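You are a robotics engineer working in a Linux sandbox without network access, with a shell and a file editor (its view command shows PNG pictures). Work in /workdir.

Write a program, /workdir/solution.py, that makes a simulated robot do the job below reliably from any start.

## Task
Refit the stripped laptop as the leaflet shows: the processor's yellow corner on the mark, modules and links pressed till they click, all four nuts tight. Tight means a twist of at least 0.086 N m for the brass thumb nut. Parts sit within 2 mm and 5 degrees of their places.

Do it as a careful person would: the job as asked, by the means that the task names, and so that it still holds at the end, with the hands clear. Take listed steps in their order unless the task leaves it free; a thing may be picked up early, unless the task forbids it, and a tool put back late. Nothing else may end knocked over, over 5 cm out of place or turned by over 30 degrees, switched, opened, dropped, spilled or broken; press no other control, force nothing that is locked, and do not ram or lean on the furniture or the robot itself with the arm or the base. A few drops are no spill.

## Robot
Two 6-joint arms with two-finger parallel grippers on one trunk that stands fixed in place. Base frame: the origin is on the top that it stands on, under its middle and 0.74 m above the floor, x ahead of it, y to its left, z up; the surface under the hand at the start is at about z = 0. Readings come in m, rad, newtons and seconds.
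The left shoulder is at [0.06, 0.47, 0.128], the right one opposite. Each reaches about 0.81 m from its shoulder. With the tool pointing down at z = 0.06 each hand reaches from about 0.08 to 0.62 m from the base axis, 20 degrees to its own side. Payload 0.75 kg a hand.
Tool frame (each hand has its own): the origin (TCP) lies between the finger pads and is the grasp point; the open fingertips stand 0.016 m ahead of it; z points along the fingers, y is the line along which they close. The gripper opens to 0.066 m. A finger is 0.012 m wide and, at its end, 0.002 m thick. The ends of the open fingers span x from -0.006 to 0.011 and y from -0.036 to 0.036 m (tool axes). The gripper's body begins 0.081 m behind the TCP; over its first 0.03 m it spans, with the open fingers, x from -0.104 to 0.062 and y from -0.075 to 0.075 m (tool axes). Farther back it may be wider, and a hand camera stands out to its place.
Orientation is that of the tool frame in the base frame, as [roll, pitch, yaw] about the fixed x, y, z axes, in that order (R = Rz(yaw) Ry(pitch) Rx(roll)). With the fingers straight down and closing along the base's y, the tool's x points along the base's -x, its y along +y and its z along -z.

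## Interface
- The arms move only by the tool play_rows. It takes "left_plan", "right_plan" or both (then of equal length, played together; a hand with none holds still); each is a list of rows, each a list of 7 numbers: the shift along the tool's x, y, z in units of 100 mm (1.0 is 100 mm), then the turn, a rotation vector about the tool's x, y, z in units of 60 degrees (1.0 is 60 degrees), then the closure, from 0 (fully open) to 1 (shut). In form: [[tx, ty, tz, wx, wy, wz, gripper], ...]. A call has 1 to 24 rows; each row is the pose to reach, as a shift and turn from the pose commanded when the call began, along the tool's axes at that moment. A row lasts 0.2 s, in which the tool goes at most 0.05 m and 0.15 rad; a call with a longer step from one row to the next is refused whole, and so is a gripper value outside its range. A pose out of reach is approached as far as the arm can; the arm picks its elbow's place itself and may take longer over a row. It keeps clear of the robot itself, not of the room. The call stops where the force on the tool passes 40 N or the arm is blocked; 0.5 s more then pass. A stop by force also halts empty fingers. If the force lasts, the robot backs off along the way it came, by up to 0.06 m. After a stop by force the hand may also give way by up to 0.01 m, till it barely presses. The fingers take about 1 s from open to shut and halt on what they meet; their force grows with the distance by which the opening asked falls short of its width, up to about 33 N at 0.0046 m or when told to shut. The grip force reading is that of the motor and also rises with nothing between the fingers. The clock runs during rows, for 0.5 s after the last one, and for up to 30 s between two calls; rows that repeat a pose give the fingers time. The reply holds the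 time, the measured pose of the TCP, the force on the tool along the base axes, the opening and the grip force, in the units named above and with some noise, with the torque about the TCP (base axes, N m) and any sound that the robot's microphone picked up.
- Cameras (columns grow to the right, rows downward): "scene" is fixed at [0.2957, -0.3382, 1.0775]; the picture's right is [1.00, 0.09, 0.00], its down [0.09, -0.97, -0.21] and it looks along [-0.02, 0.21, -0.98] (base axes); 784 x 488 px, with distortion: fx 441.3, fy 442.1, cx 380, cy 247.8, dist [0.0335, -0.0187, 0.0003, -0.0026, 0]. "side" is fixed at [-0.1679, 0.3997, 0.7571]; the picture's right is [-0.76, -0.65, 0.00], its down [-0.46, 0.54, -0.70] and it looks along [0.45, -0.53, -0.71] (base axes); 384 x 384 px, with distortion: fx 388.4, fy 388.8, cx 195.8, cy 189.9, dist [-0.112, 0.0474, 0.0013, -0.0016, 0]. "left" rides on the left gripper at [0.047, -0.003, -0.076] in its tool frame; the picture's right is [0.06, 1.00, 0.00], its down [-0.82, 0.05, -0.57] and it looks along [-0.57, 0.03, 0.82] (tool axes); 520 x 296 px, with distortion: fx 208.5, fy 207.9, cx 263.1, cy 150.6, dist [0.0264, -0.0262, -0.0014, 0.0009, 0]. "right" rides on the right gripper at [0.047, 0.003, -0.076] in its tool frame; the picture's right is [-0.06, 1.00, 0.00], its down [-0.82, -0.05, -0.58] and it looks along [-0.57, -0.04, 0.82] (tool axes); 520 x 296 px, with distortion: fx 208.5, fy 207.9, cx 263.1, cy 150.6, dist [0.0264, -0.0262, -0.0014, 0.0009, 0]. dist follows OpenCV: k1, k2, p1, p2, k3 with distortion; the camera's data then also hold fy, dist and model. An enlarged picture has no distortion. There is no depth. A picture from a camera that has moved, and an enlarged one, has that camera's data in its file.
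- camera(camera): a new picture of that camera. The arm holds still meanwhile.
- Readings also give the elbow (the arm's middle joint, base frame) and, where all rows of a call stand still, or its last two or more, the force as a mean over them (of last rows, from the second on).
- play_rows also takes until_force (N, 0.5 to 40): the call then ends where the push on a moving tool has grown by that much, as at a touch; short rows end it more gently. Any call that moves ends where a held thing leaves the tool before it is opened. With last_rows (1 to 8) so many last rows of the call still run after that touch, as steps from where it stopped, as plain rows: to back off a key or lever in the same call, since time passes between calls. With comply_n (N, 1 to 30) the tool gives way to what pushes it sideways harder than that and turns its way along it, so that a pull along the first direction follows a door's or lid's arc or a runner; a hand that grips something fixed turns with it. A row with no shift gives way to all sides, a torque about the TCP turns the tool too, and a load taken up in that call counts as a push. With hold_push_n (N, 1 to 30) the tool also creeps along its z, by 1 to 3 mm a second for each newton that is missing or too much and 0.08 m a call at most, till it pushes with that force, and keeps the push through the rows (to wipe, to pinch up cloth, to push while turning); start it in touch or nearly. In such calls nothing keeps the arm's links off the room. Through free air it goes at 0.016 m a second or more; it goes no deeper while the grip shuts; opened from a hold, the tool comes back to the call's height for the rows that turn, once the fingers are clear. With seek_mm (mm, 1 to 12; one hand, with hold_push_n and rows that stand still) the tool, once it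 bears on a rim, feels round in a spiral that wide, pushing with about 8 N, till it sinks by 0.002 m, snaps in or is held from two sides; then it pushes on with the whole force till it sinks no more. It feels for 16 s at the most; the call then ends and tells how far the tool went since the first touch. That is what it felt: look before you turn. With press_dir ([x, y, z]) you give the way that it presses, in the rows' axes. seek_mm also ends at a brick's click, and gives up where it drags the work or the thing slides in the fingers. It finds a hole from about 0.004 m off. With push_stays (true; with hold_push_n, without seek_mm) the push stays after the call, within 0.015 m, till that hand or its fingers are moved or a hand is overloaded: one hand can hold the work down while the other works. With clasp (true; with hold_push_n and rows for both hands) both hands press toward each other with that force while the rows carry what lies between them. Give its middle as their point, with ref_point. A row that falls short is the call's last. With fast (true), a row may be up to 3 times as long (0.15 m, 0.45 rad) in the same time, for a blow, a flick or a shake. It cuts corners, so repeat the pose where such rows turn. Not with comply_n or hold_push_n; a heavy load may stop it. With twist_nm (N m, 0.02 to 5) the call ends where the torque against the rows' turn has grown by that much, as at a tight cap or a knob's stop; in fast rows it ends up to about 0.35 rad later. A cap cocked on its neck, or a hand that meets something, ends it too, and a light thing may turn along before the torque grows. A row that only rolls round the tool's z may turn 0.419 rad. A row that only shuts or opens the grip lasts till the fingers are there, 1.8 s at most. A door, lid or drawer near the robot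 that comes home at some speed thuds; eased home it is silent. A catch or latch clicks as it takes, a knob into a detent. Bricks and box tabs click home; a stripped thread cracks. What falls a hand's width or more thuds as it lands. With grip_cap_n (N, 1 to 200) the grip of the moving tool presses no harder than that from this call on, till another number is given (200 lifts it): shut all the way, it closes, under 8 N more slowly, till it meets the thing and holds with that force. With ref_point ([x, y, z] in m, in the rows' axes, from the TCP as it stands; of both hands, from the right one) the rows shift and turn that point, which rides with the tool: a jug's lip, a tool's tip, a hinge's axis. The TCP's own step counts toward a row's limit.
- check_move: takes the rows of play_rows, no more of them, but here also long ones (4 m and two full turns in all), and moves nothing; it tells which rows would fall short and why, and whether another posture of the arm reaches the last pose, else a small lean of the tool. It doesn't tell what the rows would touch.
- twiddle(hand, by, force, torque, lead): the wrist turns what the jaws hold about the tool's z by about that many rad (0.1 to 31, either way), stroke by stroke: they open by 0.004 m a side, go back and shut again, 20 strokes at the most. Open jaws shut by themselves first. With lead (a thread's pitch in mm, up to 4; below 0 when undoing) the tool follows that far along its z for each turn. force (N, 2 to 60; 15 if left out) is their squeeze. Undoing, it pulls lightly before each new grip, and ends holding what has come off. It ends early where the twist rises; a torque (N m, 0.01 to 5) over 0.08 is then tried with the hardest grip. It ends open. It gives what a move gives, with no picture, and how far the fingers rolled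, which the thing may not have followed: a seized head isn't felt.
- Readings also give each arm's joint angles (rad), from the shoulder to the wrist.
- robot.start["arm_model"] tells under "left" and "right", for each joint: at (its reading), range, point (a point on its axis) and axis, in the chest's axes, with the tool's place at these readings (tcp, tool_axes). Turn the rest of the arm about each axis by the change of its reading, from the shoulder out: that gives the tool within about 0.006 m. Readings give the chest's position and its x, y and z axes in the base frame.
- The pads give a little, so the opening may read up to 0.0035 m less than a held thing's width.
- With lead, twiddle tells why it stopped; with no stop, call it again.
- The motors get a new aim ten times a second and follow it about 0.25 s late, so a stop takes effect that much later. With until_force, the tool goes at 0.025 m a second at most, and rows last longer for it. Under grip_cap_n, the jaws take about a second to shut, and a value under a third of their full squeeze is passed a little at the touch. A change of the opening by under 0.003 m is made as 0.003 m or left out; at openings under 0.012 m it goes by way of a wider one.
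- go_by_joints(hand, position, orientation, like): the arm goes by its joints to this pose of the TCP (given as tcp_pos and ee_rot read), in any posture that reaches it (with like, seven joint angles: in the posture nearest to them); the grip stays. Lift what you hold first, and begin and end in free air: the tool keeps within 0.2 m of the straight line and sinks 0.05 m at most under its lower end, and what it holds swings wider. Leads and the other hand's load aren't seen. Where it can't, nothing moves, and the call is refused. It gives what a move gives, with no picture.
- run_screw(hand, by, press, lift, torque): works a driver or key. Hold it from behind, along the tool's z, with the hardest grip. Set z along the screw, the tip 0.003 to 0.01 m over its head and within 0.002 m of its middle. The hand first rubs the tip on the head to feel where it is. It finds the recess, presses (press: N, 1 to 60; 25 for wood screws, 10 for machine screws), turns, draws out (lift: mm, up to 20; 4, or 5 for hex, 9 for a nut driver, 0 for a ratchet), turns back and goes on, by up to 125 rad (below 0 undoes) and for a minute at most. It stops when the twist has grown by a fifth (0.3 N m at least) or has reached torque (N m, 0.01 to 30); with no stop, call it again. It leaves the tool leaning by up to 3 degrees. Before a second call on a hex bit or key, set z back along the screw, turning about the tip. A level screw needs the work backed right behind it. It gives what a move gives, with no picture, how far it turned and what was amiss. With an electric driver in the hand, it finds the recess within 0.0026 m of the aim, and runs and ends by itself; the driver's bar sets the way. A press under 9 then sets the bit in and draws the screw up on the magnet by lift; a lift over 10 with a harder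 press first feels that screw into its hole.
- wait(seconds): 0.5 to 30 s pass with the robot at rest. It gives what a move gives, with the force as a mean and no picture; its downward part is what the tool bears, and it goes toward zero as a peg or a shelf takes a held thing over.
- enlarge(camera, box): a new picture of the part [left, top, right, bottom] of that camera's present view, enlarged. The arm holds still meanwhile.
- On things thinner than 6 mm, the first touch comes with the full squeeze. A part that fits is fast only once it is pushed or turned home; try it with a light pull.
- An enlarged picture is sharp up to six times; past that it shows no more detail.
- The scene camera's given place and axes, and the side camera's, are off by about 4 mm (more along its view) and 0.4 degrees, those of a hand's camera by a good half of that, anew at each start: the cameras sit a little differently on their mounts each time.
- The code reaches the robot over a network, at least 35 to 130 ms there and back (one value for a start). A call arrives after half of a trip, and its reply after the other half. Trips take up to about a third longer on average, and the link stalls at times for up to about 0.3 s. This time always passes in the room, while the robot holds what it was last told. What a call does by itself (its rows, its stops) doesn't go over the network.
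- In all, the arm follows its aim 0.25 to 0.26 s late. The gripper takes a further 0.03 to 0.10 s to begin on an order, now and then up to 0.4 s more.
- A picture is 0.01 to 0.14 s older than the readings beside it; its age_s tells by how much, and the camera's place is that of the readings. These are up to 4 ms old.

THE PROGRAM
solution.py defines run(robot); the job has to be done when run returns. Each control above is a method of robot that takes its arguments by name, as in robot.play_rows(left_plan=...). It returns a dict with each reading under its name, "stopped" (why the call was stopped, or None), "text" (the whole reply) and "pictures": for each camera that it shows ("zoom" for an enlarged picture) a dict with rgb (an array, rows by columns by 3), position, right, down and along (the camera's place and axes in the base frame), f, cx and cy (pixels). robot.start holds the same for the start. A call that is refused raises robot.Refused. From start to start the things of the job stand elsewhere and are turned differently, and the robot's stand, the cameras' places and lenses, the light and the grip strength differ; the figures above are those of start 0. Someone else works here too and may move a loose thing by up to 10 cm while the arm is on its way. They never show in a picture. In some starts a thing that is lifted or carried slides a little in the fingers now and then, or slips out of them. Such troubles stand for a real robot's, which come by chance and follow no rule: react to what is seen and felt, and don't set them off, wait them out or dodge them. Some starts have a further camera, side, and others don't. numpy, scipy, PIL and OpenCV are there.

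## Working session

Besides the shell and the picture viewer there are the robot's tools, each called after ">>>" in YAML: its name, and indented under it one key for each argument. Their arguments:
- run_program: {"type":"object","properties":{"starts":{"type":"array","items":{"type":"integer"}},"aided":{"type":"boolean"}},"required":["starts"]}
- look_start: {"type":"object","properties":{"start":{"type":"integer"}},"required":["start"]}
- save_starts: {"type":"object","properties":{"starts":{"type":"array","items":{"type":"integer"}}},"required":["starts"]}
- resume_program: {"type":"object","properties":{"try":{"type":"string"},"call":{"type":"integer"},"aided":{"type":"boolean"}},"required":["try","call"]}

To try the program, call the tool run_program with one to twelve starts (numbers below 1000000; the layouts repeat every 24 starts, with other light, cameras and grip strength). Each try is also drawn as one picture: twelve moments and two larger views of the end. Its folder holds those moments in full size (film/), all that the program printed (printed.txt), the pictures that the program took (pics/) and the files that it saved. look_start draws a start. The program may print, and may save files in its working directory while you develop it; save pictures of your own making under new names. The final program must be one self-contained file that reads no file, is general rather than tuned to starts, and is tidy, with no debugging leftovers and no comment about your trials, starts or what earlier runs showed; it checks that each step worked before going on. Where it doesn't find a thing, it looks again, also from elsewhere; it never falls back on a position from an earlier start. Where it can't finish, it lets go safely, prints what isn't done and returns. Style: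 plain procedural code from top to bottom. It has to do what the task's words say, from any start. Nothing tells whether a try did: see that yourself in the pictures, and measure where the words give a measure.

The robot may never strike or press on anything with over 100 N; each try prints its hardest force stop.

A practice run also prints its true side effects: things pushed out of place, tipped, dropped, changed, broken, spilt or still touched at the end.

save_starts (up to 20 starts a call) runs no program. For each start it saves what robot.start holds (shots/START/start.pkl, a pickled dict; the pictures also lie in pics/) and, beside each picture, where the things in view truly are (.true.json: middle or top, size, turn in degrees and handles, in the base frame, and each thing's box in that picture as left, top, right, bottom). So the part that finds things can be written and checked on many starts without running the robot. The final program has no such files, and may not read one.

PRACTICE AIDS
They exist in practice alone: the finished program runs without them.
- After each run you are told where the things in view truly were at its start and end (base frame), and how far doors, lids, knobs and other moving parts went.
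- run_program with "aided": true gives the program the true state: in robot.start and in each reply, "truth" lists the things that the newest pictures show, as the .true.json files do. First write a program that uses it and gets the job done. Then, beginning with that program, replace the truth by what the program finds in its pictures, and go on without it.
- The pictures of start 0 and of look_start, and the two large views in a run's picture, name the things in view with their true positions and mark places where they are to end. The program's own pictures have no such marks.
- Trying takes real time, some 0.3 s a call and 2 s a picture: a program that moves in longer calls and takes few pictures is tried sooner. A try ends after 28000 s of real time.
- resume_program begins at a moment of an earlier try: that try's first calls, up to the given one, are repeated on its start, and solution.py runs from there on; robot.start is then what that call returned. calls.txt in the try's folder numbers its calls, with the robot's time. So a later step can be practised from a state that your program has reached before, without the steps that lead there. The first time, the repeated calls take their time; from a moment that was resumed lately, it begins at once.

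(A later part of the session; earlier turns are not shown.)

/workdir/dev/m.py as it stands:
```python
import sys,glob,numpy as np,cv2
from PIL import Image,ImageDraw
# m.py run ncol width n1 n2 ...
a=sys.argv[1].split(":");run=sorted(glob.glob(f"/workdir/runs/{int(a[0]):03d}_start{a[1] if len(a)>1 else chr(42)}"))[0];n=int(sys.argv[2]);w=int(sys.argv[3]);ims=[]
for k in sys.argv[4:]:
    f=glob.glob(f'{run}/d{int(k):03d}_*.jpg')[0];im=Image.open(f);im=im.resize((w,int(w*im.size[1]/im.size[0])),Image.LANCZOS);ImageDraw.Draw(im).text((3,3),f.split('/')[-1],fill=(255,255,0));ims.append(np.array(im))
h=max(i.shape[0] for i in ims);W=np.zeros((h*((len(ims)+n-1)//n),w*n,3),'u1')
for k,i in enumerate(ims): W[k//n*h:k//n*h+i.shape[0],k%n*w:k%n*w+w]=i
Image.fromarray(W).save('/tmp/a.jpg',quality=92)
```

```bash
cd /workdir && cat src/d_seeing.py src/c_arm.py
```

```text
# ------------------------------------------------------------------ looking

SURE, FAIR, LIKELY = 0.6, 0.52, 0.35


def enlarged(cell, camera, lens, points=None):
    """A new picture without distortion: the camera's whole view, or the part of it that holds these points."""
    size = np.array(lens["rgb"].shape[1::-1])
    spots = np.array([[0, 0], size]) if points is None else np.clip(project(lens, points), 0, size)
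    half = size / 2 * np.clip((np.ptp(spots, axis=0) / size).max(), 1 / 6, 1)
    middle = np.clip((spots.min(axis=0) + spots.max(axis=0)) / 2, half, size - half)
    frame = np.r_[middle - half, middle + half].round().astype(int).tolist()
    return as_view(cell["robot"].enlarge(camera=camera, box=frame)["pictures"]["zoom"])


def camera_at(arm, q, errors):
    return true_tool(arm, q, errors) @ mount(arm, errors)


def look(cell, arm, points=None):
    """A picture of the hand's camera, with its true pose and with what the fingers hide."""
    play(cell, arm, [arm["q"] + arm["lead"]])
    eye = camera_at(arm, arm["q"], arm["errors"])
    view = dict(enlarged(cell, arm["hand"], dict(arm["lens"], pose=eye), points), pose=eye, q=arm["q"])
    view["blind"] = [carry(inverse(mount(arm, arm["errors"])), (bulk + [0, arm["opening"] / 2, 0]) * [1, side, 1])
                     for bulk in FINGER_BULK for side in (-1, 1)]
    return view


def corners(model, place, margin=0.0):
    low, high = model["low"] - margin, model["high"] + margin
    return carry(place, [(x, y, z) for x in (low[0], high[0]) for y in (low[1], high[1]) for z in (low[2], high[2])])


def cropped(view, points):
    size = np.array(view["rgb"].shape[1::-1])
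    spots = project(view, points)
    first = np.clip(spots.min(axis=0), 0, size - 24).astype(int)
    last = np.clip(spots.max(axis=0), first + 24, size).astype(int)
    return dict(view, rgb=view["rgb"][first[1]:last[1], first[0]:last[0]], centre=view["centre"] - first)


def learn(arm, view, model, place=None, covers=()):
    """Fit a model whose place is known (the tool's, if none is given), and lay what differs to the arm's errors.

    A fit well off the expected place counts only where it is clearly better: then the laptop has been nudged."""
    def seen(errors):
        return inverse(camera_at(arm, view["q"], errors)) @ (true_tool(arm, view["q"], errors) if place is None else place)

    def attempt(guess, search, nudge=0, handicap=0.0):
        unsure = arm["doubt"] + np.diag(ARM_DRIFT ** 2 + (nudge * NUDGE) ** 2)
        doubt = slope @ unsure @ slope.T + lever @ np.diag(VIEW_DOUBT ** 2) @ lever.T
        found, share, knowledge = fit([view], model, guess, doubt, search, covers, prior)
        return found, share - handicap, 0.2 * knowledge, unsure, doubt

    expected = seen(arm["errors"])
    slope = np.transpose([gap(expected, seen(arm["errors"] + step)) for step in 1e-5 * np.eye(len(ARM_DOUBT))]) / 1e-5
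    view["pose"] = camera_at(arm, view["q"], arm["errors"])
    prior = view["pose"] @ expected
    tip = inverse(prior) @ true_tool(arm, view["q"]) @ TIP
    lever = np.transpose([gap(np.eye(4), tip @ pose(step[:3], step[3:]) @ inverse(tip)) for step in 1e-5 * np.eye(6)]) / 1e-5
    spread = np.sqrt(np.trace((slope @ arm["doubt"] @ slope.T)[:2, :2]))
    best = attempt(prior, np.clip(4 * spread, 0.002, 0.016))
    for shift in sorted(((u, v, 0) for u in range(-2, 3) for v in range(-2, 3)), key=norm)[:21]:
        if best[1] < 0.5:
            best = max(best, attempt(prior @ pose(0.014 * np.array(shift)), 0.012, 3, 0.07), key=by_score)
    sideways = [(2.7 * MM, 0, 0), (-2.7 * MM, 0, 0), (0, 2.7 * MM, 0), (0, -2.7 * MM, 0)]
    best = max([best] + [attempt(best[0] @ pose(shift), 0.002, 1, 0.15) for shift in sideways], key=by_score)
    found, share, knowledge, unsure, doubt = best
    if share < 0.4:
        return False
    gain = unsure @ slope.T
    arm["errors"] = arm["errors"] + gain @ np.linalg.solve(doubt, gap(prior, found))
    unsure = unsure - gain @ knowledge @ np.linalg.solve(np.eye(6) + doubt @ knowledge, gain.T)
    arm["doubt"] = (unsure + unsure.T) / 2
    view["pose"] = camera_at(arm, view["q"], arm["errors"])
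    return True


def discord(view, model, place, covers):
    """How unlike the model's colours are those that the view shows on its upper faces."""
    faces = paint(view, model, place)
    faces[hidden_pixels(view, covers)] = -1
    kernel = np.ones((3, 3), np.uint8)
    faces[cv2.erode(faces, kernel) != cv2.dilate(faces, kernel)] = -1
    offs, weights = [], []
    for face, area in zip(*np.unique(faces[(faces >= 0) & (faces % 2 == 0)], return_counts=True)):
        off = tints(np.median(view["rgb"][faces == face], axis=0)) - tints(model["colours"][face])
        offs.append(off * [0.6, 0.6, 0.2] if model["shiny"][face] else off)
        weights.append(area ** 0.25)
    if not offs:
        return 1.0
    offs = np.array(offs)
    offs[:, 2] -= np.clip(np.average(offs[:, 2], weights=weights), -0.2, 0.2)
    return float(np.average(np.minimum(np.linalg.norm(offs, axis=1), 1), weights=weights))


def match(views, model, guess, doubt, search, covers=(), prior=None):
    """The fitted pose, and a score that is near 1 where edges and colours suit."""
    views = [cropped(view, corners(model, guess, 1.5 * search + 5 * MM)) for view in views]
    model = model["as seen"](views[-1], guess) if "as seen" in model else model
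    place, share, _ = fit(views, model, guess, doubt, search, covers, prior)
    return place, share - 0.7 * discord(views[-1], model, place, covers)


def by_score(found):
    return found[1]


def levelled(place):
    return pose(place[:3, 3], [0, 0, heading(place)])


def recognise(views, kind, guess, search, covers=()):
    """The likeliest pose near guess of a thing that may lie aslant, or turned so that it looks much the same."""
    def attempt(place, reach, tilt):
        found, score = match(views, kind["model"], place, [reach, reach, 0.006, tilt, tilt, 0.15], reach, covers)
        return found, score - 0.4 * tilt

    def turned(place, tilt):
        return [attempt(place @ pose(kind["pivot"], [0, 0, turn]) @ pose(-kind["pivot"]), 0.003, tilt) for turn in kind["alike"]]

    flat = attempt(levelled(guess), search, 0.005)
    best = max([flat] + turned(flat[0], 0.005), key=by_score)
    if kind["toppled"]:
        return max([best, attempt(best[0], 0.003, 0.005)], key=by_score)
    middle = (kind["model"]["low"] + kind["model"]["high"]) / 2
    tilts = [(0, 0)] + [(0.22, 0), (-0.22, 0), (0, 0.22), (0, -0.22)] * int(best[1] < SURE)
    aslant = max([attempt(guess, search, 0.15)]
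                 + [attempt(best[0] @ pose(middle, [a, b, 0]) @ pose(-middle), search, 0.15) for a, b in tilts], key=by_score)
    return best if best[1] > aslant[1] else max([aslant] + turned(aslant[0], 0.15), key=by_score)


def right_way_round(view, kind, place):
    """The pose, turned end for end where the view has the part's dark print at the other end."""
    def light(at):
        return sample(view["rgb"], project(view, carry(at, kind["ink"]))[None]).sum()

    return min([place, place @ about(2, np.pi)], key=light) if len(kind["ink"]) else place


def sightings(view, kind, around, reach, count):
    """Where within reach of a point the view seems to show things of this kind, with a score for each."""
    model, places = kind["model"], []
    turns = np.arange(0, 1 if kind["round"] else 360, 10) * DEG
    span = norm(model["high"] - model["low"])
    for rough, _ in likely_places(view, model, pose(around), reach, turns[::2], 2 * count + 4, 14 + 90 * span):
        nearby = cropped(view, corners(model, rough, 0.7 * span))
        places += likely_places(nearby, model, pose(rough[:3, 3]), 0.15 * span, turns, 1, 45)
    return [recognise([view], kind, place, 0.005) for place, _ in sorted(places, key=by_score)[::-1][:count]]


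def overview(cell):
    """The scene camera's picture of the work place, put together from enlarged pieces."""
    lens, times = cell["scene"], 3
    size = np.array(lens["rgb"].shape[1::-1])
    whole = dict(lens, f=lens["f"] * times, centre=(lens["centre"] + 0.5) * times - 0.5,
                 rgb=np.zeros((*size[::-1] * times, 3), np.float32))
    area = np.stack(np.meshgrid(np.linspace(-0.53, 0.53, 40), np.linspace(-0.3, 0.33, 30), [0.0]), axis=-1)
    spots = np.clip(project(lens, carry(cell["laptop"], area.reshape(-1, 3))), 0, size - 1)
    step = size / times - 12
    first = spots.min(axis=0)
    for piece in np.unique((spots - first) // step, axis=0):
        corner = np.clip(first + piece * step - 6, 0, size - size / times)
        frame = np.r_[corner, corner + size / times].astype(int).tolist()
        view = as_view(cell["robot"].enlarge(camera="scene", box=frame)["pictures"]["zoom"])
        scale = whole["f"] / view["f"]
        cv2.warpAffine(view["rgb"], np.c_[scale * np.eye(2), whole["centre"] - scale * view["centre"]],
                       tuple(size * times), whole["rgb"], cv2.INTER_LINEAR, cv2.BORDER_TRANSPARENT)
    return whole


# ------------------------------------------------------------------ the arms

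HANDS = ("left", "right")
UPPER_ARM, FOREARM, HAND, WIDEST = (0.0595, 0, 0.3), 0.3, 0.1998, 0.066
DOWN, TIP = pose(turn=np.diag([-1.0, 1.0, -1.0])), pose([0, 0, 0.016])
STIFFNESS = np.array([43, 265, 227, 10, 37, 10.0])
# What may be amiss in an arm's readings: its six joints' zeros, its camera's mount, its stand and its fingers' seat.
ARM_DOUBT = np.r_[0.012, 0.02, 0.02, [0.05] * 3, [3 * MM] * 3, [0.005] * 3, [6 * MM] * 2, 2 * MM, 0.002, 0.002, 0.008,
                  0.4 * MM, 0.3 * MM, 0.4 * MM]
ARM_DRIFT = np.r_[[0.0003] * 3, [0.0006] * 3, [0] * 6, 0.25 * MM, 0.25 * MM, 0.1 * MM, 0, 0, 0.0005, 0, 0, 0]
NUDGE = np.r_[[0] * 12, 7 * MM, 7 * MM, 0, 0, 0, 0.02, 0, 0, 0]
VIEW_DOUBT = np.r_[0.12 * MM, 0.12 * MM, 0.35 * MM, 0.003, 0.003, 0.001]


def about(axis, angle):
    return pose(turn=np.eye(3)[axis] * angle)


def raised(place, height):
    return pose([0, 0, height]) @ place


def tool_at(arm, q):
    elbow = pose(arm["shoulder"]) @ about(2, q[0]) @ about(1, q[1]) @ pose(UPPER_ARM) @ about(1, q[2])
    return elbow @ pose([0, 0, FOREARM], [0, 0, q[3]]) @ about(1, q[4]) @ pose([0, 0, HAND], [0, 0, q[5]])


def joints_at(arm, tool):
    """The joint angles, elbow up, for a pose of the tool; the arm is stretched toward a pose out of reach."""
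    wrist = tool[:3, 3] - HAND * tool[:3, 2] - arm["shoulder"]
    upper, kink = norm(UPPER_ARM), np.arctan2(UPPER_ARM[0], UPPER_ARM[2])
    bend = np.arccos(np.clip((wrist @ wrist - upper ** 2 - FOREARM ** 2) / (2 * upper * FOREARM), -1, 1))
    waist = np.arctan2(wrist[1], wrist[0])
    lift = np.arctan2(norm(wrist[:2]), wrist[2]) - np.arctan2(FOREARM * np.sin(bend), upper + FOREARM * np.cos(bend))
    rest = (about(2, waist) @ about(1, lift + bend))[:3, :3].T @ tool[:3, :3]
    return np.array([waist, lift - kink, bend + kink, np.arctan2(rest[1, 2], rest[0, 2]),
                     np.arccos(np.clip(rest[2, 2], -1, 1)), np.arctan2(rest[2, 1], -rest[2, 0])])


def true_tool(arm, q=None, errors=None):
    """Where the tool truly is at these readings of the joints."""
    errors = arm["errors"] if errors is None else errors
    return pose(errors[12:15], errors[15:18]) @ tool_at(arm, (arm["q"] if q is None else q) + errors[:6]) @ pose(errors[18:])


def mount(arm, errors):
    return pose(errors[6:9], errors[9:12]) @ arm["eye"]


def readings_for(arm, tool):
    """The readings of the joints at which the tool truly has this pose."""
    errors = arm["errors"]
    return joints_at(arm, inverse(pose(errors[12:15], errors[15:18])) @ tool @ pose(-errors[18:])) - errors[:6]


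def read_tool(reply, hand):
    return pose(reply[hand + "_tcp_pos"], Rotation.from_euler("xyz", reply[hand + "_ee_rot"]).as_matrix())


def new_arm(start, hand):
    arm = {"hand": hand, "side": 1 if hand == "left" else -1, "closure": 0.0, "held": None, "busy": True,
           "lead": np.zeros(6), "adrift": False,
           "shoulder": np.add(start["chest position"], start["arm_model"][hand]["point"][1]),
           "eye": inverse(read_tool(start, hand)) @ as_view(start["pictures"][hand])["pose"],
           "lens": as_view(start["pictures"][hand]), "errors": np.r_[[0] * 18, 1.4 * MM, 0, 0], "doubt": np.diag(ARM_DOUBT ** 2)}
    take_readings(arm, start)
    return arm


def take_readings(arm, reply):
    hand = arm["hand"]
    arm["q"] = joints_at(arm, read_tool(reply, hand))
    arm["opening"] = reply[hand + "_opening"]
    arm["force"] = np.array(reply.get(hand + "_mean force", reply[hand + "_force"]))
    arm["twist"] = reply[hand + "_moment"][2]


def friction_leads(arm, q):
    """By how much each joint's command leads the joint while it turns backward, and forward."""
    tool = tool_at(arm, q)
    wrist, tip = [norm(carry(tool, [0, 0, -back])[:2] - arm["shoulder"][:2]) for back in (HAND, 0)]
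    sag = np.array([0, 2 - 47 * wrist, -8.5, 0, 1 - 69 * (tip - wrist), 0])
    friction = np.array([2.6, 29 * wrist, 7, 3, 4, 3])
    return 0.001 * (sag - friction), 0.001 * (sag + friction)


def leads_toward(arm, start, goal, lead):
    """The leads for going from start to goal: by their friction for the joints that turn, else as they are."""
    backward, forward = friction_leads(arm, goal)
    return np.where(np.abs(goal - start) > 0.004, np.where(goal > start, forward, backward), lead)


def levers(arm):
    """How the fingertips shift and turn, in the base's axes, with each joint."""
    tool = true_tool(arm)
    steps = [gap(tool @ TIP, true_tool(arm, arm["q"] + step) @ TIP) for step in 1e-4 * np.eye(6)]
    return np.kron(np.eye(2), tool[:3, :3]) @ np.transpose(steps) / 1e-4


def row_between(start, goal, closure):
    return [*(gap(start, goal) / np.repeat([0.1, np.pi / 3], 3)).tolist(), closure]


def play(cell, arm, aims, **options):
    """Play rows through the given commands (joint angles). Returns why they were stopped, or None."""
    way = [arm["q"] + arm["lead"]]
    for aim in aims:
        step = gap(tool_at(arm, way[-1]), tool_at(arm, aim))
        rows = max(norm(step[:3]) / 0.048, norm(step[3:]) / 0.146)
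        way += list(np.linspace(way[-1], aim, int(1.4 * rows) + 2 if rows > 1 else 2)[1:])
    for first in range(1, len(way), 24):
        chunk, commanded = way[first:first + 24], tool_at(arm, way[first - 1])
        rows = [row_between(commanded, tool_at(arm, aim), arm["closure"]) for aim in chunk]
        reply = cell["robot"].play_rows(**{arm["hand"] + "_plan": rows}, **options)
        take_readings(arm, reply)
        cell["heard"] += [reply["heard"]] if "heard" in reply else []
        short = [key for key in reply if "out of reach" in key]
        arm["lead"] = chunk[-1] - arm["q"]
        if "left the tool" in str(reply["stopped"]):
            arm["held"] = None
        if reply["stopped"] or short:
            arm.update(lead=np.mean(friction_leads(arm, arm["q"]), axis=0), adrift=True)
            return reply["stopped"] or short[0]
    return None


def way_between(arm, start, goal):
    """Joint angles along a way on which the tool swings round the shoulder at an even radius and height."""
    ends = [tool_at(arm, q) for q in (start, goal)]
    first, last = [(end[0, 3] - arm["shoulder"][0]) + 1j * (end[1, 3] - arm["shoulder"][1]) for end in ends]
    count = int(max(norm(ends[1][:3, 3] - ends[0][:3, 3]) / 0.006, np.abs(goal - start).max() / 0.025)) + 1
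    way = []
    for share in np.arange(1, count) / count:
        tool = tool_at(arm, start + share * (goal - start))
        spot = (abs(first) + share * (abs(last) - abs(first))) * np.exp(1j * (np.angle(first) + share * np.angle(last / first)))
        tool[:3, 3] = [*(arm["shoulder"][:2] + [spot.real, spot.imag]), (1 - share) * ends[0][2, 3] + share * ends[1][2, 3]]
        way.append(joints_at(arm, tool))
    return way + [goal]


def move(cell, arm, *tools, pace=0.045):
    """Move the tool through true poses, at most pace a row, with each joint's command ahead of it by its friction."""
    way = [arm["q"]]
    for tool in tools:
        way += way_between(arm, way[-1], readings_for(arm, tool))
    lead, anchor, aims, pending = arm["lead"], arm["q"], [], None
    last = tool_at(arm, anchor + lead)
    for q in way[1:]:
        lead, anchor = leads_toward(arm, anchor, q, lead), np.where(np.abs(q - anchor) > 0.004, q, anchor)
        step = gap(last, tool_at(arm, q + lead))
        if pending is not None and (norm(step[:3]) > pace or norm(step[3:]) > 0.14):
            aims.append(pending)
            last = tool_at(arm, pending)
        pending = q + lead
    return play(cell, arm, aims + [pending])


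def miss(arm, target):
    """How far the fingertips are from where target has them."""
    return (true_tool(arm) @ TIP - target @ TIP)[:3, 3]


def steer(cell, arm, target, aside):
    """Come straight down to target in even steps, learning from each how far the commands must lead.

    Comes again from above till the fingertips end within aside of their line. Returns whether they do."""
    for attempt, slack in enumerate(aside * np.array([1, 1, 1.3, 2])):
        off = miss(arm, target)
        on_line = readings_for(arm, raised(target, off[2]))
        if norm(off[:2]) > 2.5 * MM or off[2] < 7 * MM or np.abs(on_line - arm["q"]).max() > 0.012:
            move(cell, arm, raised(target, max(off[2], 11 * MM)), pace=0.01)
        top, forces = max(miss(arm, target)[2], 0), []
        if not attempt:
            arm["bias"] = leads_toward(arm, readings_for(arm, raised(target, top)), readings_for(arm, target), arm["lead"])
        arm["unloaded"], heights = 2.0, np.linspace(top, 0, int(top / 0.003) + 2)[1:]
        for step, height in enumerate([*heights, 0, 0, 0]):
            if step >= len(heights) and miss(arm, target)[2] < 2 * MM:
                break
            if play(cell, arm, [readings_for(arm, raised(target, height)) + arm["bias"]]) or arm["force"][2] > 9:
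                return False
            arm["bias"] = arm["bias"] + max(0.45, 1 / (step + 1.5)) * (arm["lead"] - arm["bias"])
            forces.append(arm["force"][2])
        arm["unloaded"] = max(np.median(forces), 1.5)
        if norm(miss(arm, target)[:2]) < slack:
            return True
    return False


def lower(cell, arm, target, beyond):
    """Go on down from where steer has led, till something bears the hand or it is by beyond under target."""
    height = (true_tool(arm, arm["q"] + arm["lead"] - arm["bias"]) @ TIP - target @ TIP)[2, 3]
    for _ in range(14):
        way_left = miss(arm, target)[2] + beyond
        height -= min(way_left, 2.5 * MM)
        if (way_left < 0.8 * MM or arm["force"][2] > arm["unloaded"] + 3.5
                or play(cell, arm, [readings_for(arm, raised(target, height)) + arm["bias"]])):
            break


def push(cell, arm, force):
    """Push straight down by so many newtons more, on something that the hand already touches."""
    return play(cell, arm, [arm["q"] + arm["lead"] - share * force * levers(arm)[2] / STIFFNESS for share in (0.5, 1)])


def relax(cell, arm):
    """Take all push off the hand, where it is."""
    return play(cell, arm, [arm["q"] + np.mean(friction_leads(arm, arm["q"]), axis=0)] * 2)


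def set_opening(cell, arm, opening):
    arm["closure"] = float(np.clip((WIDEST - opening) / WIDEST, 0, 1))
    return play(cell, arm, [arm["q"] + arm["lead"]] * 3)
```

```bash
cd /workdir && cat src/b_models.py; cat dev/dbg.py; cat dbg.sh mk.sh
```

```text
# ------------------------------------------------------------------ what the things look like
# Lengths are in mm. u runs to the right and v away from the reader of the leaflet; a part's foot is at height 0.

GREY, DARK, BLACK, WHITE = (115, 116, 124), (58, 60, 64), (30, 30, 33), (200, 198, 195)
GREEN, RED, BLUE, YELLOW, COPPER = (38, 86, 62), (180, 52, 50), (45, 90, 160), (200, 165, 40), (145, 78, 38)
STEEL, BRASS = (140, 140, 150, 1), (180, 140, 50, 1)
FLOOR, BOARD, RIM, SOCKET, BOSS, NUT_FOOT, STUD_TIP = 17.0, 19.5, 21.9, 22.6, 26.6, 29.8, 36.6
SINK_STUDS, BATTERY_STUDS = [(33, 46), (-33, 46)], [(101, -70), (-101, -70)]


def decal(outline, height, colour, layer=1):
    return outline, height + 0.02 * layer, height + 0.02 * layer, colour


def ear(u, v, radius, hole, foot, top, colour):
    return [(disc(u, v, radius), foot, top, colour), decal(disc(u, v, hole), top, STEEL)]


def socket(outline, foot, colour):
    return [(outline, foot, SOCKET, BLACK), decal(outline, SOCKET, colour)]


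def mat_prisms():
    return [(box(0, 46, 862, 333, 8), 0, 8, WHITE)]


def laptop_prisms():
    outer, inner = box(0, 0, 329.8, 227.8, 8.5), box(0, 0, 324.1, 222.1, 5.8)
    board = [(84, 110), (-84, 110), (-84, 30), (-161, 30), (-161, -38), (-12, -38), (-12, -31), (96, -31), (96, 30),
             (84, 30)]
    prisms = [(outer, FLOOR, FLOOR, GREY), (np.r_[outer, outer[:1], inner[:1], inner[::-1]], FLOOR, RIM, DARK),
              (np.array(board), FLOOR, BOARD, GREEN), *socket(box(0, -23, 22, 12), BOARD, RED),
              *socket(box(89, 10, 12, 14), BOARD, YELLOW), *socket(box(120, -31, 30, 22), FLOOR, WHITE),
              *socket(box(0, 62, 37.5, 37.5), BOARD, WHITE)]
    for side in (-1, 1):
        prisms += [decal(disc(120 * side, 66, 27), FLOOR, DARK), decal(box(138 * side, -76, 34, 58, 3), FLOOR, DARK),
                   *socket(box(40 * side, 11, 68, 30), BOARD, WHITE), *socket(box(-119, 19 * side - 4, 78, 22), BOARD, WHITE)]
        prisms += [(box(u * side, 44, 7.8, 7.8, 1), BOARD, 22.4, (85, 85, 88)) for u in (54, 66)]
    for u, v in SINK_STUDS + BATTERY_STUDS:
        prisms += [(disc(u, v, 4), BOARD if v > 0 else FLOOR, BOSS, STEEL), (disc(u, v, 1.8), BOSS, 35.0, STEEL)]
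    return prisms


def laptop_shape(prisms):
    """The laptop's model, without the inner edge of its rim: that is lost in a shadow whose border looks like it."""
    model = shape(prisms, 1.5, (150, 155, 160))
    u, v, height = np.abs(model["points"].T) / MM
    keep = ~np.isclose(height, RIM) | (u > 162.5) | (v > 111.5)
    return dict(model, **{key: model[key][keep] for key in ("points", "ways", "faces", "drops")})


def speaker_prisms(side, mark):
    return [(box(0, 0, 33.7, 57.5, 2.6), 0, 12, DARK), decal(box(0, 26.5, 26, 2.8), 12, mark),
            decal(disc(0, -11.2, 14.6), 12, (85, 87, 82)), decal(disc(0, -11.2, 11.5), 12, (35, 35, 38, 1), 2),
            decal(disc(0, 16, 12.5, 8.8), 12, (35, 35, 38, 1)),
            *ear(8 * side, 33, 4.6, 2, 0, 3.1, mark), *ear(-21 * side, -24, 4.6, 2, 0, 3.1, mark)]


def fan_prisms():
    return [(np.r_[[(28, 31), (-28, 31)], disc(0, 0, 28, start=180)], 0, 12, STEEL), decal(disc(0, 0, 20), 12, BLACK),
            *ear(27, -22, 5, 2, 0, 3.1, (42, 42, 45)), *ear(-27, -22, 5, 2, 0, 3.1, (42, 42, 45))]


def port_prisms():
    return [(box(0, 0, 58, 34, 1.5), 0, 2.6, (85, 48, 135)), (box(-24, 0, 9, 14), 2.6, 5.4, YELLOW),
            (box(19, 9, 19.8, 14.3), 2.6, 9.8, STEEL), (box(19, -9, 19.8, 14.3), 2.6, 9.8, STEEL),
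            *ear(13, 21, 4.8, 2, 0, 2.62, BRASS), *ear(-19, -21, 4.8, 2, 0, 2.62, BRASS)]


def processor_prisms():
    corner = np.array([(0, 0), (7.4, 0), (0, 7.4)])
    return [(box(0, 0, 37.6, 37.6), 0, 1.3, GREEN), (box(0, 0, 29.9, 29.9, 2.5), 1.3, 4.3, STEEL),
            decal(corner - 18.4, 1.3, YELLOW), decal(corner - 14.05, 4.3, YELLOW)]


def sink_prisms():
    u = np.r_[22, np.linspace(32, 98, 13), 146]
    t = np.clip((u - 32) / 66, 0, 1)
    middle, slope = np.c_[u, 4 + 38 * t * t * (3 - 2 * t)], 38 * 6 * t * (1 - t) / 66
    aside = 4.5 * np.c_[-slope, np.ones(len(u))] / np.hypot(slope, 1)[:, None]
    pipe = np.r_[middle - aside, (middle + aside)[::-1]]
    prisms = [(box(0, 0, 44, 44, 2.8), 9.9, 12.3, COPPER), (box(0, 4, 43.6, 19.5, 2), 12.3, 18.6, (40, 41, 44)),
              (pipe, 12.3, 15.8, COPPER), ((pipe * [-1, 1])[::-1], 12.3, 15.8, COPPER)]
    for side in (-1, 1):
        prisms += [(box(119.5 * side, 42.5, 47.5, 9.6), 0, 12.2, BLACK), (box(25 * side, -16, 6, 8), 9.9, 12.35, STEEL),
                   *ear(33 * side, -16, 6.5, 2.4, 9.9, 12.4, STEEL)]
    return prisms


def radio_prisms():
    return [(box(0, 0, 30, 22), 0, 1.2, GREEN), decal(box(13, 0, 3.4, 18.7), 1.2, BRASS),
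            (box(-2.2, 0, 23.9, 20.9, 1.2), 1.2, 4.9, WHITE), decal(box(-2.2, -3.9, 7.9, 7.9), 4.9, (100, 100, 100))]


def drive_prisms():
    return [(box(0, 0, 78, 22), 0, 1.2, (38, 38, 40)), decal(box(37, 0, 3.3, 18.8), 1.2, BRASS),
            (box(-3, 0, 69.3, 22), 1.2, 8, (160, 92, 35)), decal(box(-3, 0, 44.1, 7.1), 8, WHITE)]


def memory_prisms():
    return [(box(0, 0, 68, 30), 0, 1.2, BLUE), decal(box(0, 13, 63, 3.4), 1.2, (130, 120, 110, 1)),
            (box(0, -2.3, 65.5, 24.8, 0.5), 1.2, 5.1, BLUE), decal(box(0, -2, 46, 11.1), 5.1, WHITE)]


def battery_prisms():
    prisms = [(box(0, 0, 183.2, 51.4, 1.8), 0, 13, (52, 52, 55)), decal(box(0, 0, 150.5, 40.3), 13, (175, 175, 172)),
              (box(0, 32, 22, 10), 1.6, 5.5, RED)]
    for side in (-1, 1):
        prisms += [(box(94.5 * side, 0, 7, 9.8), 10.1, 12.9, (52, 52, 55)),
                   *ear(101 * side, 0, 6.5, 2.4, 10.1, 12.95, (52, 52, 55))]
    return prisms


def red_link_prisms():
    """With the O and the stems of its print POWER, which tells its ends apart."""
    return [(box(0, 0, 22, 25, 1.4), 0, 8, RED), decal(disc(0, -4.3, 1.8), 8, WHITE), decal(disc(0, -4.3, 1), 8, RED, 2),
            *[decal(box(0, v, 3.6, 0.85), 8, WHITE) for v in (-9.1, 3, 6.5)]]


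def yellow_link_prisms():
    """With the O of its print PORTS."""
    return [(box(0, 0, 28, 14, 1.4), 0, 8, YELLOW), decal(disc(-4.2, 0, 2.2), 8, BLACK), decal(disc(-4.2, 0, 1.4), 8, YELLOW, 2)]


def nut_prisms():
    return [(disc(0, 0, 7.5), 0, 9, BRASS), decal(disc(0, 0, 2.3), 9, (50, 45, 35))]


def lying_nut(view, place):
    """A nut on its side as this view shows it: its silhouette, and its nearer face with the hole."""
    near = 1 if carry(inverse(place), view["pose"][:3, 3])[0] > 0 else -1
    far, face, hole = [np.c_[np.full(48, u * near), disc(0, 7.3, radius)][::near]
                       for u, radius in ((-4.5, 7.5), (4.5, 7.5), (4.5, 2.3))]
    rims = np.r_[far, face]
    hull = cv2.convexHull(project(view, carry(place, rims * MM)).astype(np.float32), clockwise=True, returnPoints=False)
    return shape([decal(rims[hull[:, 0]], 0, BRASS), decal(face, 0, BRASS, 2), decal(hole, 0, (50, 45, 35, 1), 3)], 0.6)


def fingertips(opening):
    """The outline of the fingers as the hand camera sees it, before a brighter ground, in the tool's frame."""
    right = np.array([(15.0, 20.4, -24), (7.1, 2.5, 16), (7.5, 0, 16), (-2.7, 0, 16), (-17.3, 4.1, -24), (-10, 30, -24)])
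    right = right + [0, opening / MM / 2, 0]
    return shape([(box(0, 0, 2000, 2000) @ np.eye(2, 3) + [0, 0, 100], -0.01, -0.01, GREY), (right, 0, 0, BLACK),
                  (right[::-1] * [1, -1, 1], 0, 0, BLACK)], 0.4)


# Points in the tool's frame: what a finger hides from the hand camera, its tip, and the gripper's body.
FINGER_BULK = [MM * np.array([(-2.9, -0.2, 16.2), (7.8, -0.2, 16.2), (7.6, 2.7, 16.2), (-17.5, 3.7, -24), (15.5, 21, -24)]),
               MM * np.array([(-17.5, 3.7, -24), (10, 10, -6), (7, 48, -8), (-2, 68, -14), (-36, 110, -62), (-33, 2, -60)])]
FINGERTIP = MM * np.array([(x + spread * up, y + 0.45 * up * (y > 0), 16 - up) for up in (0, 6, 14)
                           for x, spread in ((-2.7, -0.36), (2.5, 0), (7.5, 0.2)) for y in (0, 2.2)])
GRIPPER_BODY = MM * np.array([(-104, 30, -95), (-104, -30, -95), (-104, 30, -135), (-104, -30, -135), (20, 75, -81),
                              (20, -75, -81), (-20, 75, -81), (-20, -75, -81), (64, 20, -76), (64, -20, -76),
                              (64, 0, -110), (0, 0, 16)])


def kind_of(prisms, seats, grips, entry, alike=(180,), pivot=(0, 0, 0), clicks=False, ink=()):
    """seats: (u, v, height) in the laptop. entry: how far above its seat the part meets its pins or guides.
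    grips: (u, v, lowest and highest height of the fingertips, whether they close along u, width).
    alike: the turns about pivot after which it looks much the same. ink: points of its print that are blank at its other end."""
    return {"prisms": prisms, "model": shape(prisms, 0.6), "sole": shape([(prisms[0][0], 0, 0, GREY)], 50),
            "seats": seats, "grips": grips, "entry": entry * MM,
            "alike": np.radians(alike), "pivot": np.multiply(pivot, MM), "clicks": clicks, "ink": np.multiply(ink, MM)}


def all_kinds():
    speaker_grips = [(0, v, 4, 8, True, 33.7) for v in (0, -8, 10)]
    kinds = {
        "blue speaker": kind_of(speaker_prisms(-1, BLUE), [(-138, -76, FLOOR)], speaker_grips + [(4, 0, 6, 8, False, 57.5)], 8.3),
        "red speaker": kind_of(speaker_prisms(1, RED), [(138, -76, FLOOR)], speaker_grips + [(-4, 0, 6, 8, False, 57.5)], 8.3),
        "fan": kind_of(fan_prisms(), [(-120, 66, FLOOR), (120, 66, FLOOR)],
                       [(0, 6, 4, 8, True, 56), (0, 1.5, 6, 8, False, 59)], 8.3, (90, 180, 270)),
        "port board": kind_of(port_prisms(), [(129, 10, FLOOR)], [(24, 0, 3.8, 6, False, 32.3)], 8.3),
        "processor": kind_of(processor_prisms(), [(0, 62, SOCKET)],
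                             [(0, 0, 2.3, 2.5, along_u, 29.9) for along_u in (True, False)], 3, (90, 180, 270)),
        "heat sink": kind_of(sink_prisms(), [(0, 62, FLOOR)], [(0, 4, 13.8, 15, False, 19.5)], 10, ()),
        "radio card": kind_of(radio_prisms(), [(120, -31, SOCKET)], [(-4, 0, 2.1, 2.4, False, 20.9)], 3,
                              pivot=(-2.2, 0, 0), clicks=True),
        "drive": kind_of(drive_prisms(), [(-119, 15, SOCKET), (-119, -23, SOCKET)],
                         [(u, 0, 2.5, 4.5, False, 22) for u in (-2, -15, 12)], 3, pivot=(-3, 0, 0), clicks=True),
        "memory module": kind_of(memory_prisms(), [(-40, 11, SOCKET), (40, 11, SOCKET)],
                                 [(u, -2.3, 2.3, 2.6, False, 24.8) for u in (0, -14, 14)], 3, pivot=(0, -2.2, 0), clicks=True),
        "battery": kind_of(battery_prisms(), [(0, -70, FLOOR)], [(0, 0, 7, 9, False, 51.4)], 10),
        "red link": kind_of(red_link_prisms(), [(0, -29, SOCKET)],
                            [(0, 0, 2.5, 4.5, True, 22), (0, 0, 2.5, 4.5, False, 25)], 3, (90, 180, 270), clicks=True),
        "yellow link": kind_of(yellow_link_prisms(), [(96, 10, SOCKET)],
                               [(u, 0, 2.5, 4.5, False, 14) for u in (0, 7)] + [(0, 0, 2.5, 4.5, True, 28)], 3, clicks=True,
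                               ink=[(4.7, v, 8) for v in np.linspace(-1, 1, 5)]),
        "nut": kind_of(nut_prisms(), [(u, v, STUD_TIP) for u, v in SINK_STUDS + BATTERY_STUDS],
                       [(0, 0, 3, 5.5, False, 15)], 0, ()),
        "toppled nut": kind_of([(box(0, 0, 9, 14), 3, 12, BRASS)], [],
                               [(u, 0, 4.5, 6, False, 15) for u in (0, -2, 2)] + [(0, 0, 6, 11, True, 9)], 0, (45, 90, 135))}
    kinds["toppled nut"]["model"]["as seen"] = lying_nut
    for name, kind in kinds.items():
        kind.update(name=name.replace("toppled ", ""), round=name == "nut", toppled=name == "toppled nut", overturned=False)
    return kinds


def overturned(kind):
    """The kind of a small flat part that lies on its face: a plain slab, to be taken across its shorter side."""
    (outline, _, thick, colour), top = kind["prisms"][0], kind["model"]["high"][2] / MM
    size = np.ptp(outline, axis=0)
    grips = [(0, 0, top - 3, top - 2, size[0] < size[1], size.min())]
    return {**kind, **kind_of([(outline, top - thick, top, colour)], [], grips, 0, (90,)), "overturned": True}


# ================= development wrapper (never in the final file)
import time, pickle, os, traceback
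from PIL import Image
np.set_printoptions(precision=1, suppress=True, linewidth=200)
_LOG = open("log.txt", "w"); _S = {"keys": set(), "n": 0, "t": 0.0, "truth": None, "depth": 0, "pic": 0, "cell": None}
_NAME = {'blue marked speaker':'blue speaker','red marked speaker':'red speaker','blower fan':'fan','purple port board':'port board','copper heat sink':'heat sink','solid state drive':'drive','flat battery':'battery','brass thumb nut':'nut'}
def tilt_of(a):
    return np.arccos(np.clip(a[2, 2], -1, 1))
def log(*a):
    print(f"{_S['n']:4d} {_S['t']:6.0f}", " " * _S["depth"], *a, file=_LOG, flush=True)
def _p(T):
    L = inverse(_S["cell"]["laptop"]) @ T if _S["cell"] and "laptop" in _S["cell"] else T
    return f"[{L[0,3]/MM:.1f} {L[1,3]/MM:.1f} {L[2,3]/MM:.1f} h{heading(L)/DEG:.1f} t{tilt_of(L)/DEG:.1f}]"
def _g(g):
    return f"{g[:3]/MM}{g[3:]/DEG}"
class _Proxy:
    def __init__(s, r): s.r = r; s.start = r.start; s.Refused = r.Refused; _S["keys"] |= set(r.start)
    def __getattr__(s, name):
        def call(**k):
            _S["n"] += 1
            rep = getattr(s.r, name)(**k)
            _S["t"] = rep.get("time", _S["t"]); _S["truth"] = rep.get("truth", _S["truth"]); _S["rep"] = rep
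            odd = {key: v for key, v in rep.items() if key not in _S["keys"] and "mean" not in key and "joints allow" not in key and key not in ("truth", "stops so far", "every row is in reach")}
            if name == "twiddle": log("twiddle", k, rep["text"][:1500].replace("\n", " | "))
            elif rep.get("stopped") or (odd and name != "enlarge"): log("REPLY", name, rep.get("stopped"), str(odd)[:400])
            return rep
        return call
def _overlay(view, model, T, covers=()):
    im = view["rgb"].clip(0, 255).astype("u1").copy()
    model = model["as seen"](view, T) if "as seen" in model else model
    m = edge_matches(view, model, T, covers, 3)
    if m is not None:
        off, w, _ = edge_terms(m, T, 0.8)
        for p, ww, w0 in zip(m["spot"], w, m["weight"]):
            cv2.circle(im, tuple(int(x) for x in p * 16), 10, (0, 255, 0) if ww > 0.4 * w0 else (255, 0, 255), -1, cv2.LINE_AA, 4)
    return im
def _save(tag, view, model=None, T=None, covers=(), **extra):
    _S["pic"] += 1; f = f"d{_S['pic']:03d}_{tag}"
    if SAVE:
        Image.fromarray(_overlay(view, model, T, covers) if model else view["rgb"].clip(0, 255).astype("u1")).save(f + ".jpg", quality=90)
    if SAVE > 1:
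        pickle.dump(dict(view={k: (v.clip(0, 255).astype("u1") if k == "rgb" else v) for k, v in view.items()}, T=T, **extra), open(f + ".pkl", "wb"))
    return f
def _wrap(name, after=None, before=None):
    if name not in globals(): return
    inner = globals()[name]
    def outer(*a, **k):
        pre = before(*a, **k) if before else None
        t0 = time.process_time(); _S["depth"] += 1; _S.setdefault("stack", []).append(name)
        try: r = inner(*a, **k)
        finally: _S["depth"] -= 1; _S["stack"].pop()
        if after:
            try: after(r, pre, time.process_time() - t0, *a, **k)
            except Exception: log("dbg error", traceback.format_exc()[-300:])
        return r
    globals()[name] = outer
def _kind(model):
    return next((n for n, k in _S["cell"]["kinds"].items() if k["model"] is model), "other").replace(" ", "")
def _truth(name, T):
    best = None
    for t in (_S["truth"] or {}).get("things", []) if isinstance(_S["truth"], dict) else (_S["truth"] or []):
        if _NAME.get(t["name"], t["name"]) == name:
            d = np.array(t["centre"]) - T[:3, 3]
            if best is None or norm(d) < norm(best[0]): best = d, t
    return "" if best is None else f"truth {np.array(best[1]['centre'])/MM} z{best[1].get('foot_top_z')} yaw {best[1].get('yaw')} tilt {best[1].get('tilt')}"
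def _a_match(r, pre, dt, views, model, guess, doubt, search, covers=(), prior=None):
    if not {"recognise", "sightings", "find_laptop"} & set(_S["stack"]):
        log("match", _kind(model), _p(r[0]), f"s{r[1]:.2f}", "d", _g(gap(guess, r[0])), _save(_kind(model), views[-1], model, r[0], covers, guess=guess))
def _a_rec(r, pre, dt, views, kind, guess, search, covers=()):
    if not {"sightings", "survey"} & set(_S["stack"]):
        log("recognise", _kind(kind["model"]), _p(r[0]), f"s{r[1]:.2f}", "d", _g(gap(guess, r[0])), _save("r" + _kind(kind["model"]), views[-1], kind["model"], r[0], covers, guess=guess))
def _b_learn(arm, view, *a, **k): return true_tool(arm, view["q"]) @ TIP
def _a_learn(r, pre, dt, arm, view, model, place=None, covers=()):
    T = true_tool(arm, view["q"]) if place is None else place
    share = fit([view], model, T, [1e-6] * 6, 0, covers)[1]
    log("learn", arm["hand"], r, f"share {share:.2f}", "tip moved", _g(gap(pre, true_tool(arm, view["q"]) @ TIP)), _save("learn", view, model, T, covers, cov=[(_kind(m), t) for m, t in covers], nprisms=len(_S["cell"]["prisms"]), errors=arm["errors"], hand=arm["hand"]))
def _a_plan(r, pre, dt, cell, thing, seat):
    log("plan", thing["kind"]["name"], _p(thing["pose"]), r and f"{r['arm']['hand']} lean {r['lean']/DEG:.0f} cost {r['cost']:.1f} final {r['final']} open {r['opening']/MM:.0f} hold {r['hold'][:3,3]/MM} goal {_p(r['goal'])}", f"{dt:.0f}s")
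def _tip(arm, target):
    return f"off {(true_tool(arm) @ TIP - target @ TIP)[:3, 3] / MM} rot {gap(target, true_tool(arm))[3:] / DEG} F {arm['force']}"
def _a_survey(r, pre, dt, cell, view, *a):
    log("survey", f"{dt:.0f}s", _save("survey", view, args=a, cell=pickle.dumps({k: cell[k] for k in ("laptop", "prisms", "rests")}), loose=[(_kind(t["kind"]["model"]), t["pose"]) for t in cell["loose"]], fitted=[(_kind(t["kind"]["model"]), t["pose"]) for t in cell["fitted"]]), " ".join(f"{_kind(t['kind']['model'])[:8]}{s:.2f}" for t, s in sorted(cell["sightings"], key=by_score)[::-1][:3]))
def _a_adopt(r, pre, dt, cell, least):
    for t in cell["loose"][pre:]: log("   adopt", _kind(t["kind"]["model"]), _p(t["pose"]), [round(float(s), 2) for o, s in cell["sightings"] if o is t])
_wrap("adopt", _a_adopt, lambda cell, *a: len(cell["loose"]))
_wrap("search", lambda r, p, dt, cell, *names: log("search ->", not missing(cell, *names), f"{dt:.0f}s"))
def _b_fit(cell, name, number):
    log("=====", name, number); _S["cell"] = cell
    _dump(cell)
def _dump(cell):
    hook = cell["kinds"]["toppled nut"]["model"].pop("as seen")
    pickle.dump({k: v for k, v in cell.items() if k != "robot"}, open(f"cell{_S['n']}.pkl", "wb"))
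    cell["kinds"]["toppled nut"]["model"]["as seen"] = hook
def _load(robot, path):
    cell = pickle.load(open("/workdir/runs/" + path, "rb")); cell["robot"] = robot; _S["cell"] = cell
    _S["n"] = int(path.split("cell")[1][:-4]); fresh = all_kinds()
    for name, kind in cell["kinds"].items(): kind.update(fresh[name])
    cell.setdefault("sightings", [])
    return cell
def _a_fit(r, pre, dt, cell, name, number):
    t = cell["fitted"][-1] if r else None
    log("RESULT", name, number, r, t and _p(t["pose"]), t and _truth(name, t["pose"]))
def _b_park(cell, *a, **k): _S["cell"] = cell
_wrap("park", lambda r, p, dt, cell, arm, *a, **k: log("park", arm["hand"]), _b_park)
_wrap("match", _a_match); _wrap("recognise", _a_rec); _wrap("sightings"); _wrap("learn", _a_learn, _b_learn); _wrap("plan", _a_plan)
_wrap("find_laptop", lambda r, p, dt, cell: log("laptop", cell["laptop"][:3, 3] / MM, heading(cell["laptop"]) / DEG, f"{dt:.0f}s"))
_wrap("survey", _a_survey, lambda cell, *a: len(cell["loose"])); _wrap("fit_part", _a_fit, _b_fit)
_wrap("calibrate", lambda r, p, dt, cell, arm: log("calibrated", r, arm["errors"] * 1000))
def _b_target(cell, arm, target, *a, **k): _S["target"] = target; return _S["n"]
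_wrap("steer", lambda r, p, dt, cell, arm, target, *a, **k: log("steer", r, _S["n"] - p, _tip(arm, target)), _b_target)
_wrap("lower", lambda r, p, dt, cell, arm, target, *a, **k: log("lower", _S["n"] - p, _tip(arm, target)), _b_target)
_FINE = open("fine.txt", "w"); _PLAYS = []
def _a_play(r, pre, dt, cell, arm, aims, *a, **k):
    _PLAYS.append((_S["n"], _S["t"], arm["hand"], list(_S["stack"]), pre[0], pre[1], np.array(aims), arm["q"], arm["force"], r))
    if {"steer", "lower", "push"} & set(_S["stack"]):
        print(_S["n"], _S["stack"][-1], arm["hand"][0], len(aims), _tip(arm, _S["target"]), "dcmd", (aims[-1] - pre[0] - pre[1]) * 1000, "dq", (arm["q"] - pre[0]) * 1000, "lead", arm["lead"] * 1000, file=_FINE, flush=True)
_wrap("play", _a_play, lambda cell, arm, *a, **k: (arm["q"], arm["lead"]))
_wrap("push", lambda r, p, dt, cell, arm, force, *a, **k: log("push", force, r, _tip(arm, _S["target"]), cell["heard"]))
_wrap("travel", lambda r, p, dt, cell, arm, tool: log("travel", r, _tip(arm, tool)))
_wrap("set_opening", lambda r, p, dt, cell, arm, o, *a, **k: log("opening", f"{o/MM:.1f} -> {arm['opening']/MM:.1f} grip {_S['rep'].get(arm['hand'] + '_finger_force')}"))
for _n in ("spot", "take", "put", "tighten", "thread_on", "withstands_pull", "grip_anew", "put_back", "grip"):
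    _wrap(_n, lambda r, p, dt, *a, _n=_n, **k: log(_n, "->", r))
_wrap("inspect", lambda r, p, dt, *a, **k: log("inspect ->", r / [MM, MM, DEG, DEG]))
_wrap("settle", lambda r, p, dt, cell, thing, seat, fitted, doubt: log("settle", fitted, doubt))
def _b_wring(*a): _S["tw"] = []
_wrap("wring", lambda r, p, dt, cell, arm, seat: log("wring ->", r, " ".join(f"{100*t:.0f}" for t in _S["tw"]), _st(cell, arm), cell["heard"]), _b_wring)
def _a_stroke(r, p, dt, cell, arm, seat, angle, **k):
    if "wring" in _S["stack"]:
        _S["tw"].append(arm["twist"]); print(_S["n"], "wring", r, _st(cell, arm), file=_FINE, flush=True)
    else: log("stroke", f"{angle:.2f}", r and r[:90], _st(cell, arm), cell["heard"])
def _st(cell, arm): return f"q6 {arm['q'][5]:.3f} twist {arm['twist']} tip {(inverse(cell['laptop']) @ true_tool(arm) @ TIP @ pose([2.4*MM,0,0]))[:3, 3] / MM} lead {arm['lead'] * 1000} F {arm['force']} {arm['opening']/MM:.1f}"
_wrap("stroke", _a_stroke)
_run = run
def run(robot):
    try: _run(_Proxy(robot))
    except BaseException:
        log(traceback.format_exc()); print("CRASH")
    finally: pickle.dump(_PLAYS, open("plays.pkl", "wb"))
    log("END")
START = int(os.getcwd().split("start")[-1].split("/")[0]) if "start" in os.getcwd() else -1
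SAVE = 2
#!/bin/bash
# usage: dbg.sh 'python lines appended'
cat /workdir/src/[a-y]_*.py /workdir/dev/dbg.py > /workdir/solution.py; echo "$1" >> /workdir/solution.py; python -m py_compile /workdir/solution.py
#!/bin/bash
cat "$@" > /workdir/solution.py
```

```bash
cd /workdir && cat /tmp/ed.py; ls runs/029* | head -20; python dev/m.py 029:48 2 700 167 174; cat dev/t85.py
```

```text
def sub(path, a, b):
    s = open(path).read()
    assert s.count(a) == 1, (path, s.count(a), a[:60])
    open(path, "w").write(s.replace(a, b))
runs/029_start40:
calls.txt
cell1058.pkl
cell1160.pkl
cell1246.pkl
cell131.pkl
cell1348.pkl
cell1563.pkl
cell1859.pkl
cell2047.pkl
cell206.pkl
cell2117.pkl
cell268.pkl
cell340.pkl
cell420.pkl
cell458.pkl
cell522.pkl
cell699.pkl
cell89.pkl
cell951.pkl
exec(open("/workdir/dev/t21.py").read().split("if __name__")[0])
rng=np.random.default_rng(int(sys.argv[1]))
for n in sys.argv[2:]:
  for rep in range(8):
    st=int(rng.integers(24)); cell=mkcell(st)
    for m,k in ORDER:
        if m==n: break
        seat=cell['laptop']@pose(np.array(K[m]['seats'][k])*MM)
        th=(loose_ones(cell,m,seat)+[None])[0]
        if th: forget(cell,th)
        if m=='nut': seat[2,3]=0.0298
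        settle(cell,dict(kind=K[m]),seat,True,None)
    seat=cell['laptop']@pose(np.array(K[n]['seats'][0])*MM); th=loose_ones(cell,n,seat)[0]; base=th["pose"]; th["kind"]=overturned(K[n]); H=relief(cell,th)
    for _ in range(500):
        s=rng.uniform(); T=pose([*(s*base[:2,3]+(1-s)*seat[:2,3]+rng.normal(0,.04,2)),0],[0,0,rng.uniform(0,6.3)])
        under=-clearance(cell,H,carry(T,th["kind"]["model"]["points"]*[1.1,1.1,0]))
        if np.ptp(under)<0.5*MM: break
    th["pose"]=raised(T,under.max()); t0=time.time(); w=plan_turning_over(cell,th,H)
    L=inverse(cell["laptop"]); s=f"{n} {st} at {((L@th['pose'])[:3,3]/MM).round()} h{heading(L@th['pose'])/DEG:.0f}"
    if w:
        tool=w["goal"]@w["hold"]; low=corners(th["kind"]["model"],w["goal"])[:,2].min()
        s+=f" {w['arm']['hand']} lean {w['lean']/DEG:.0f} cost {w['cost']:.1f} angle {tilt_of(w['goal'])/DEG:.0f} low {low/MM:.0f} tip {((L@tool@TIP)[:3,3]/MM).round()} q {readings_for(w['arm'],tool).round(1)}"
    print(s,f"{time.time()-t0:.1f}s",flush=True)
```

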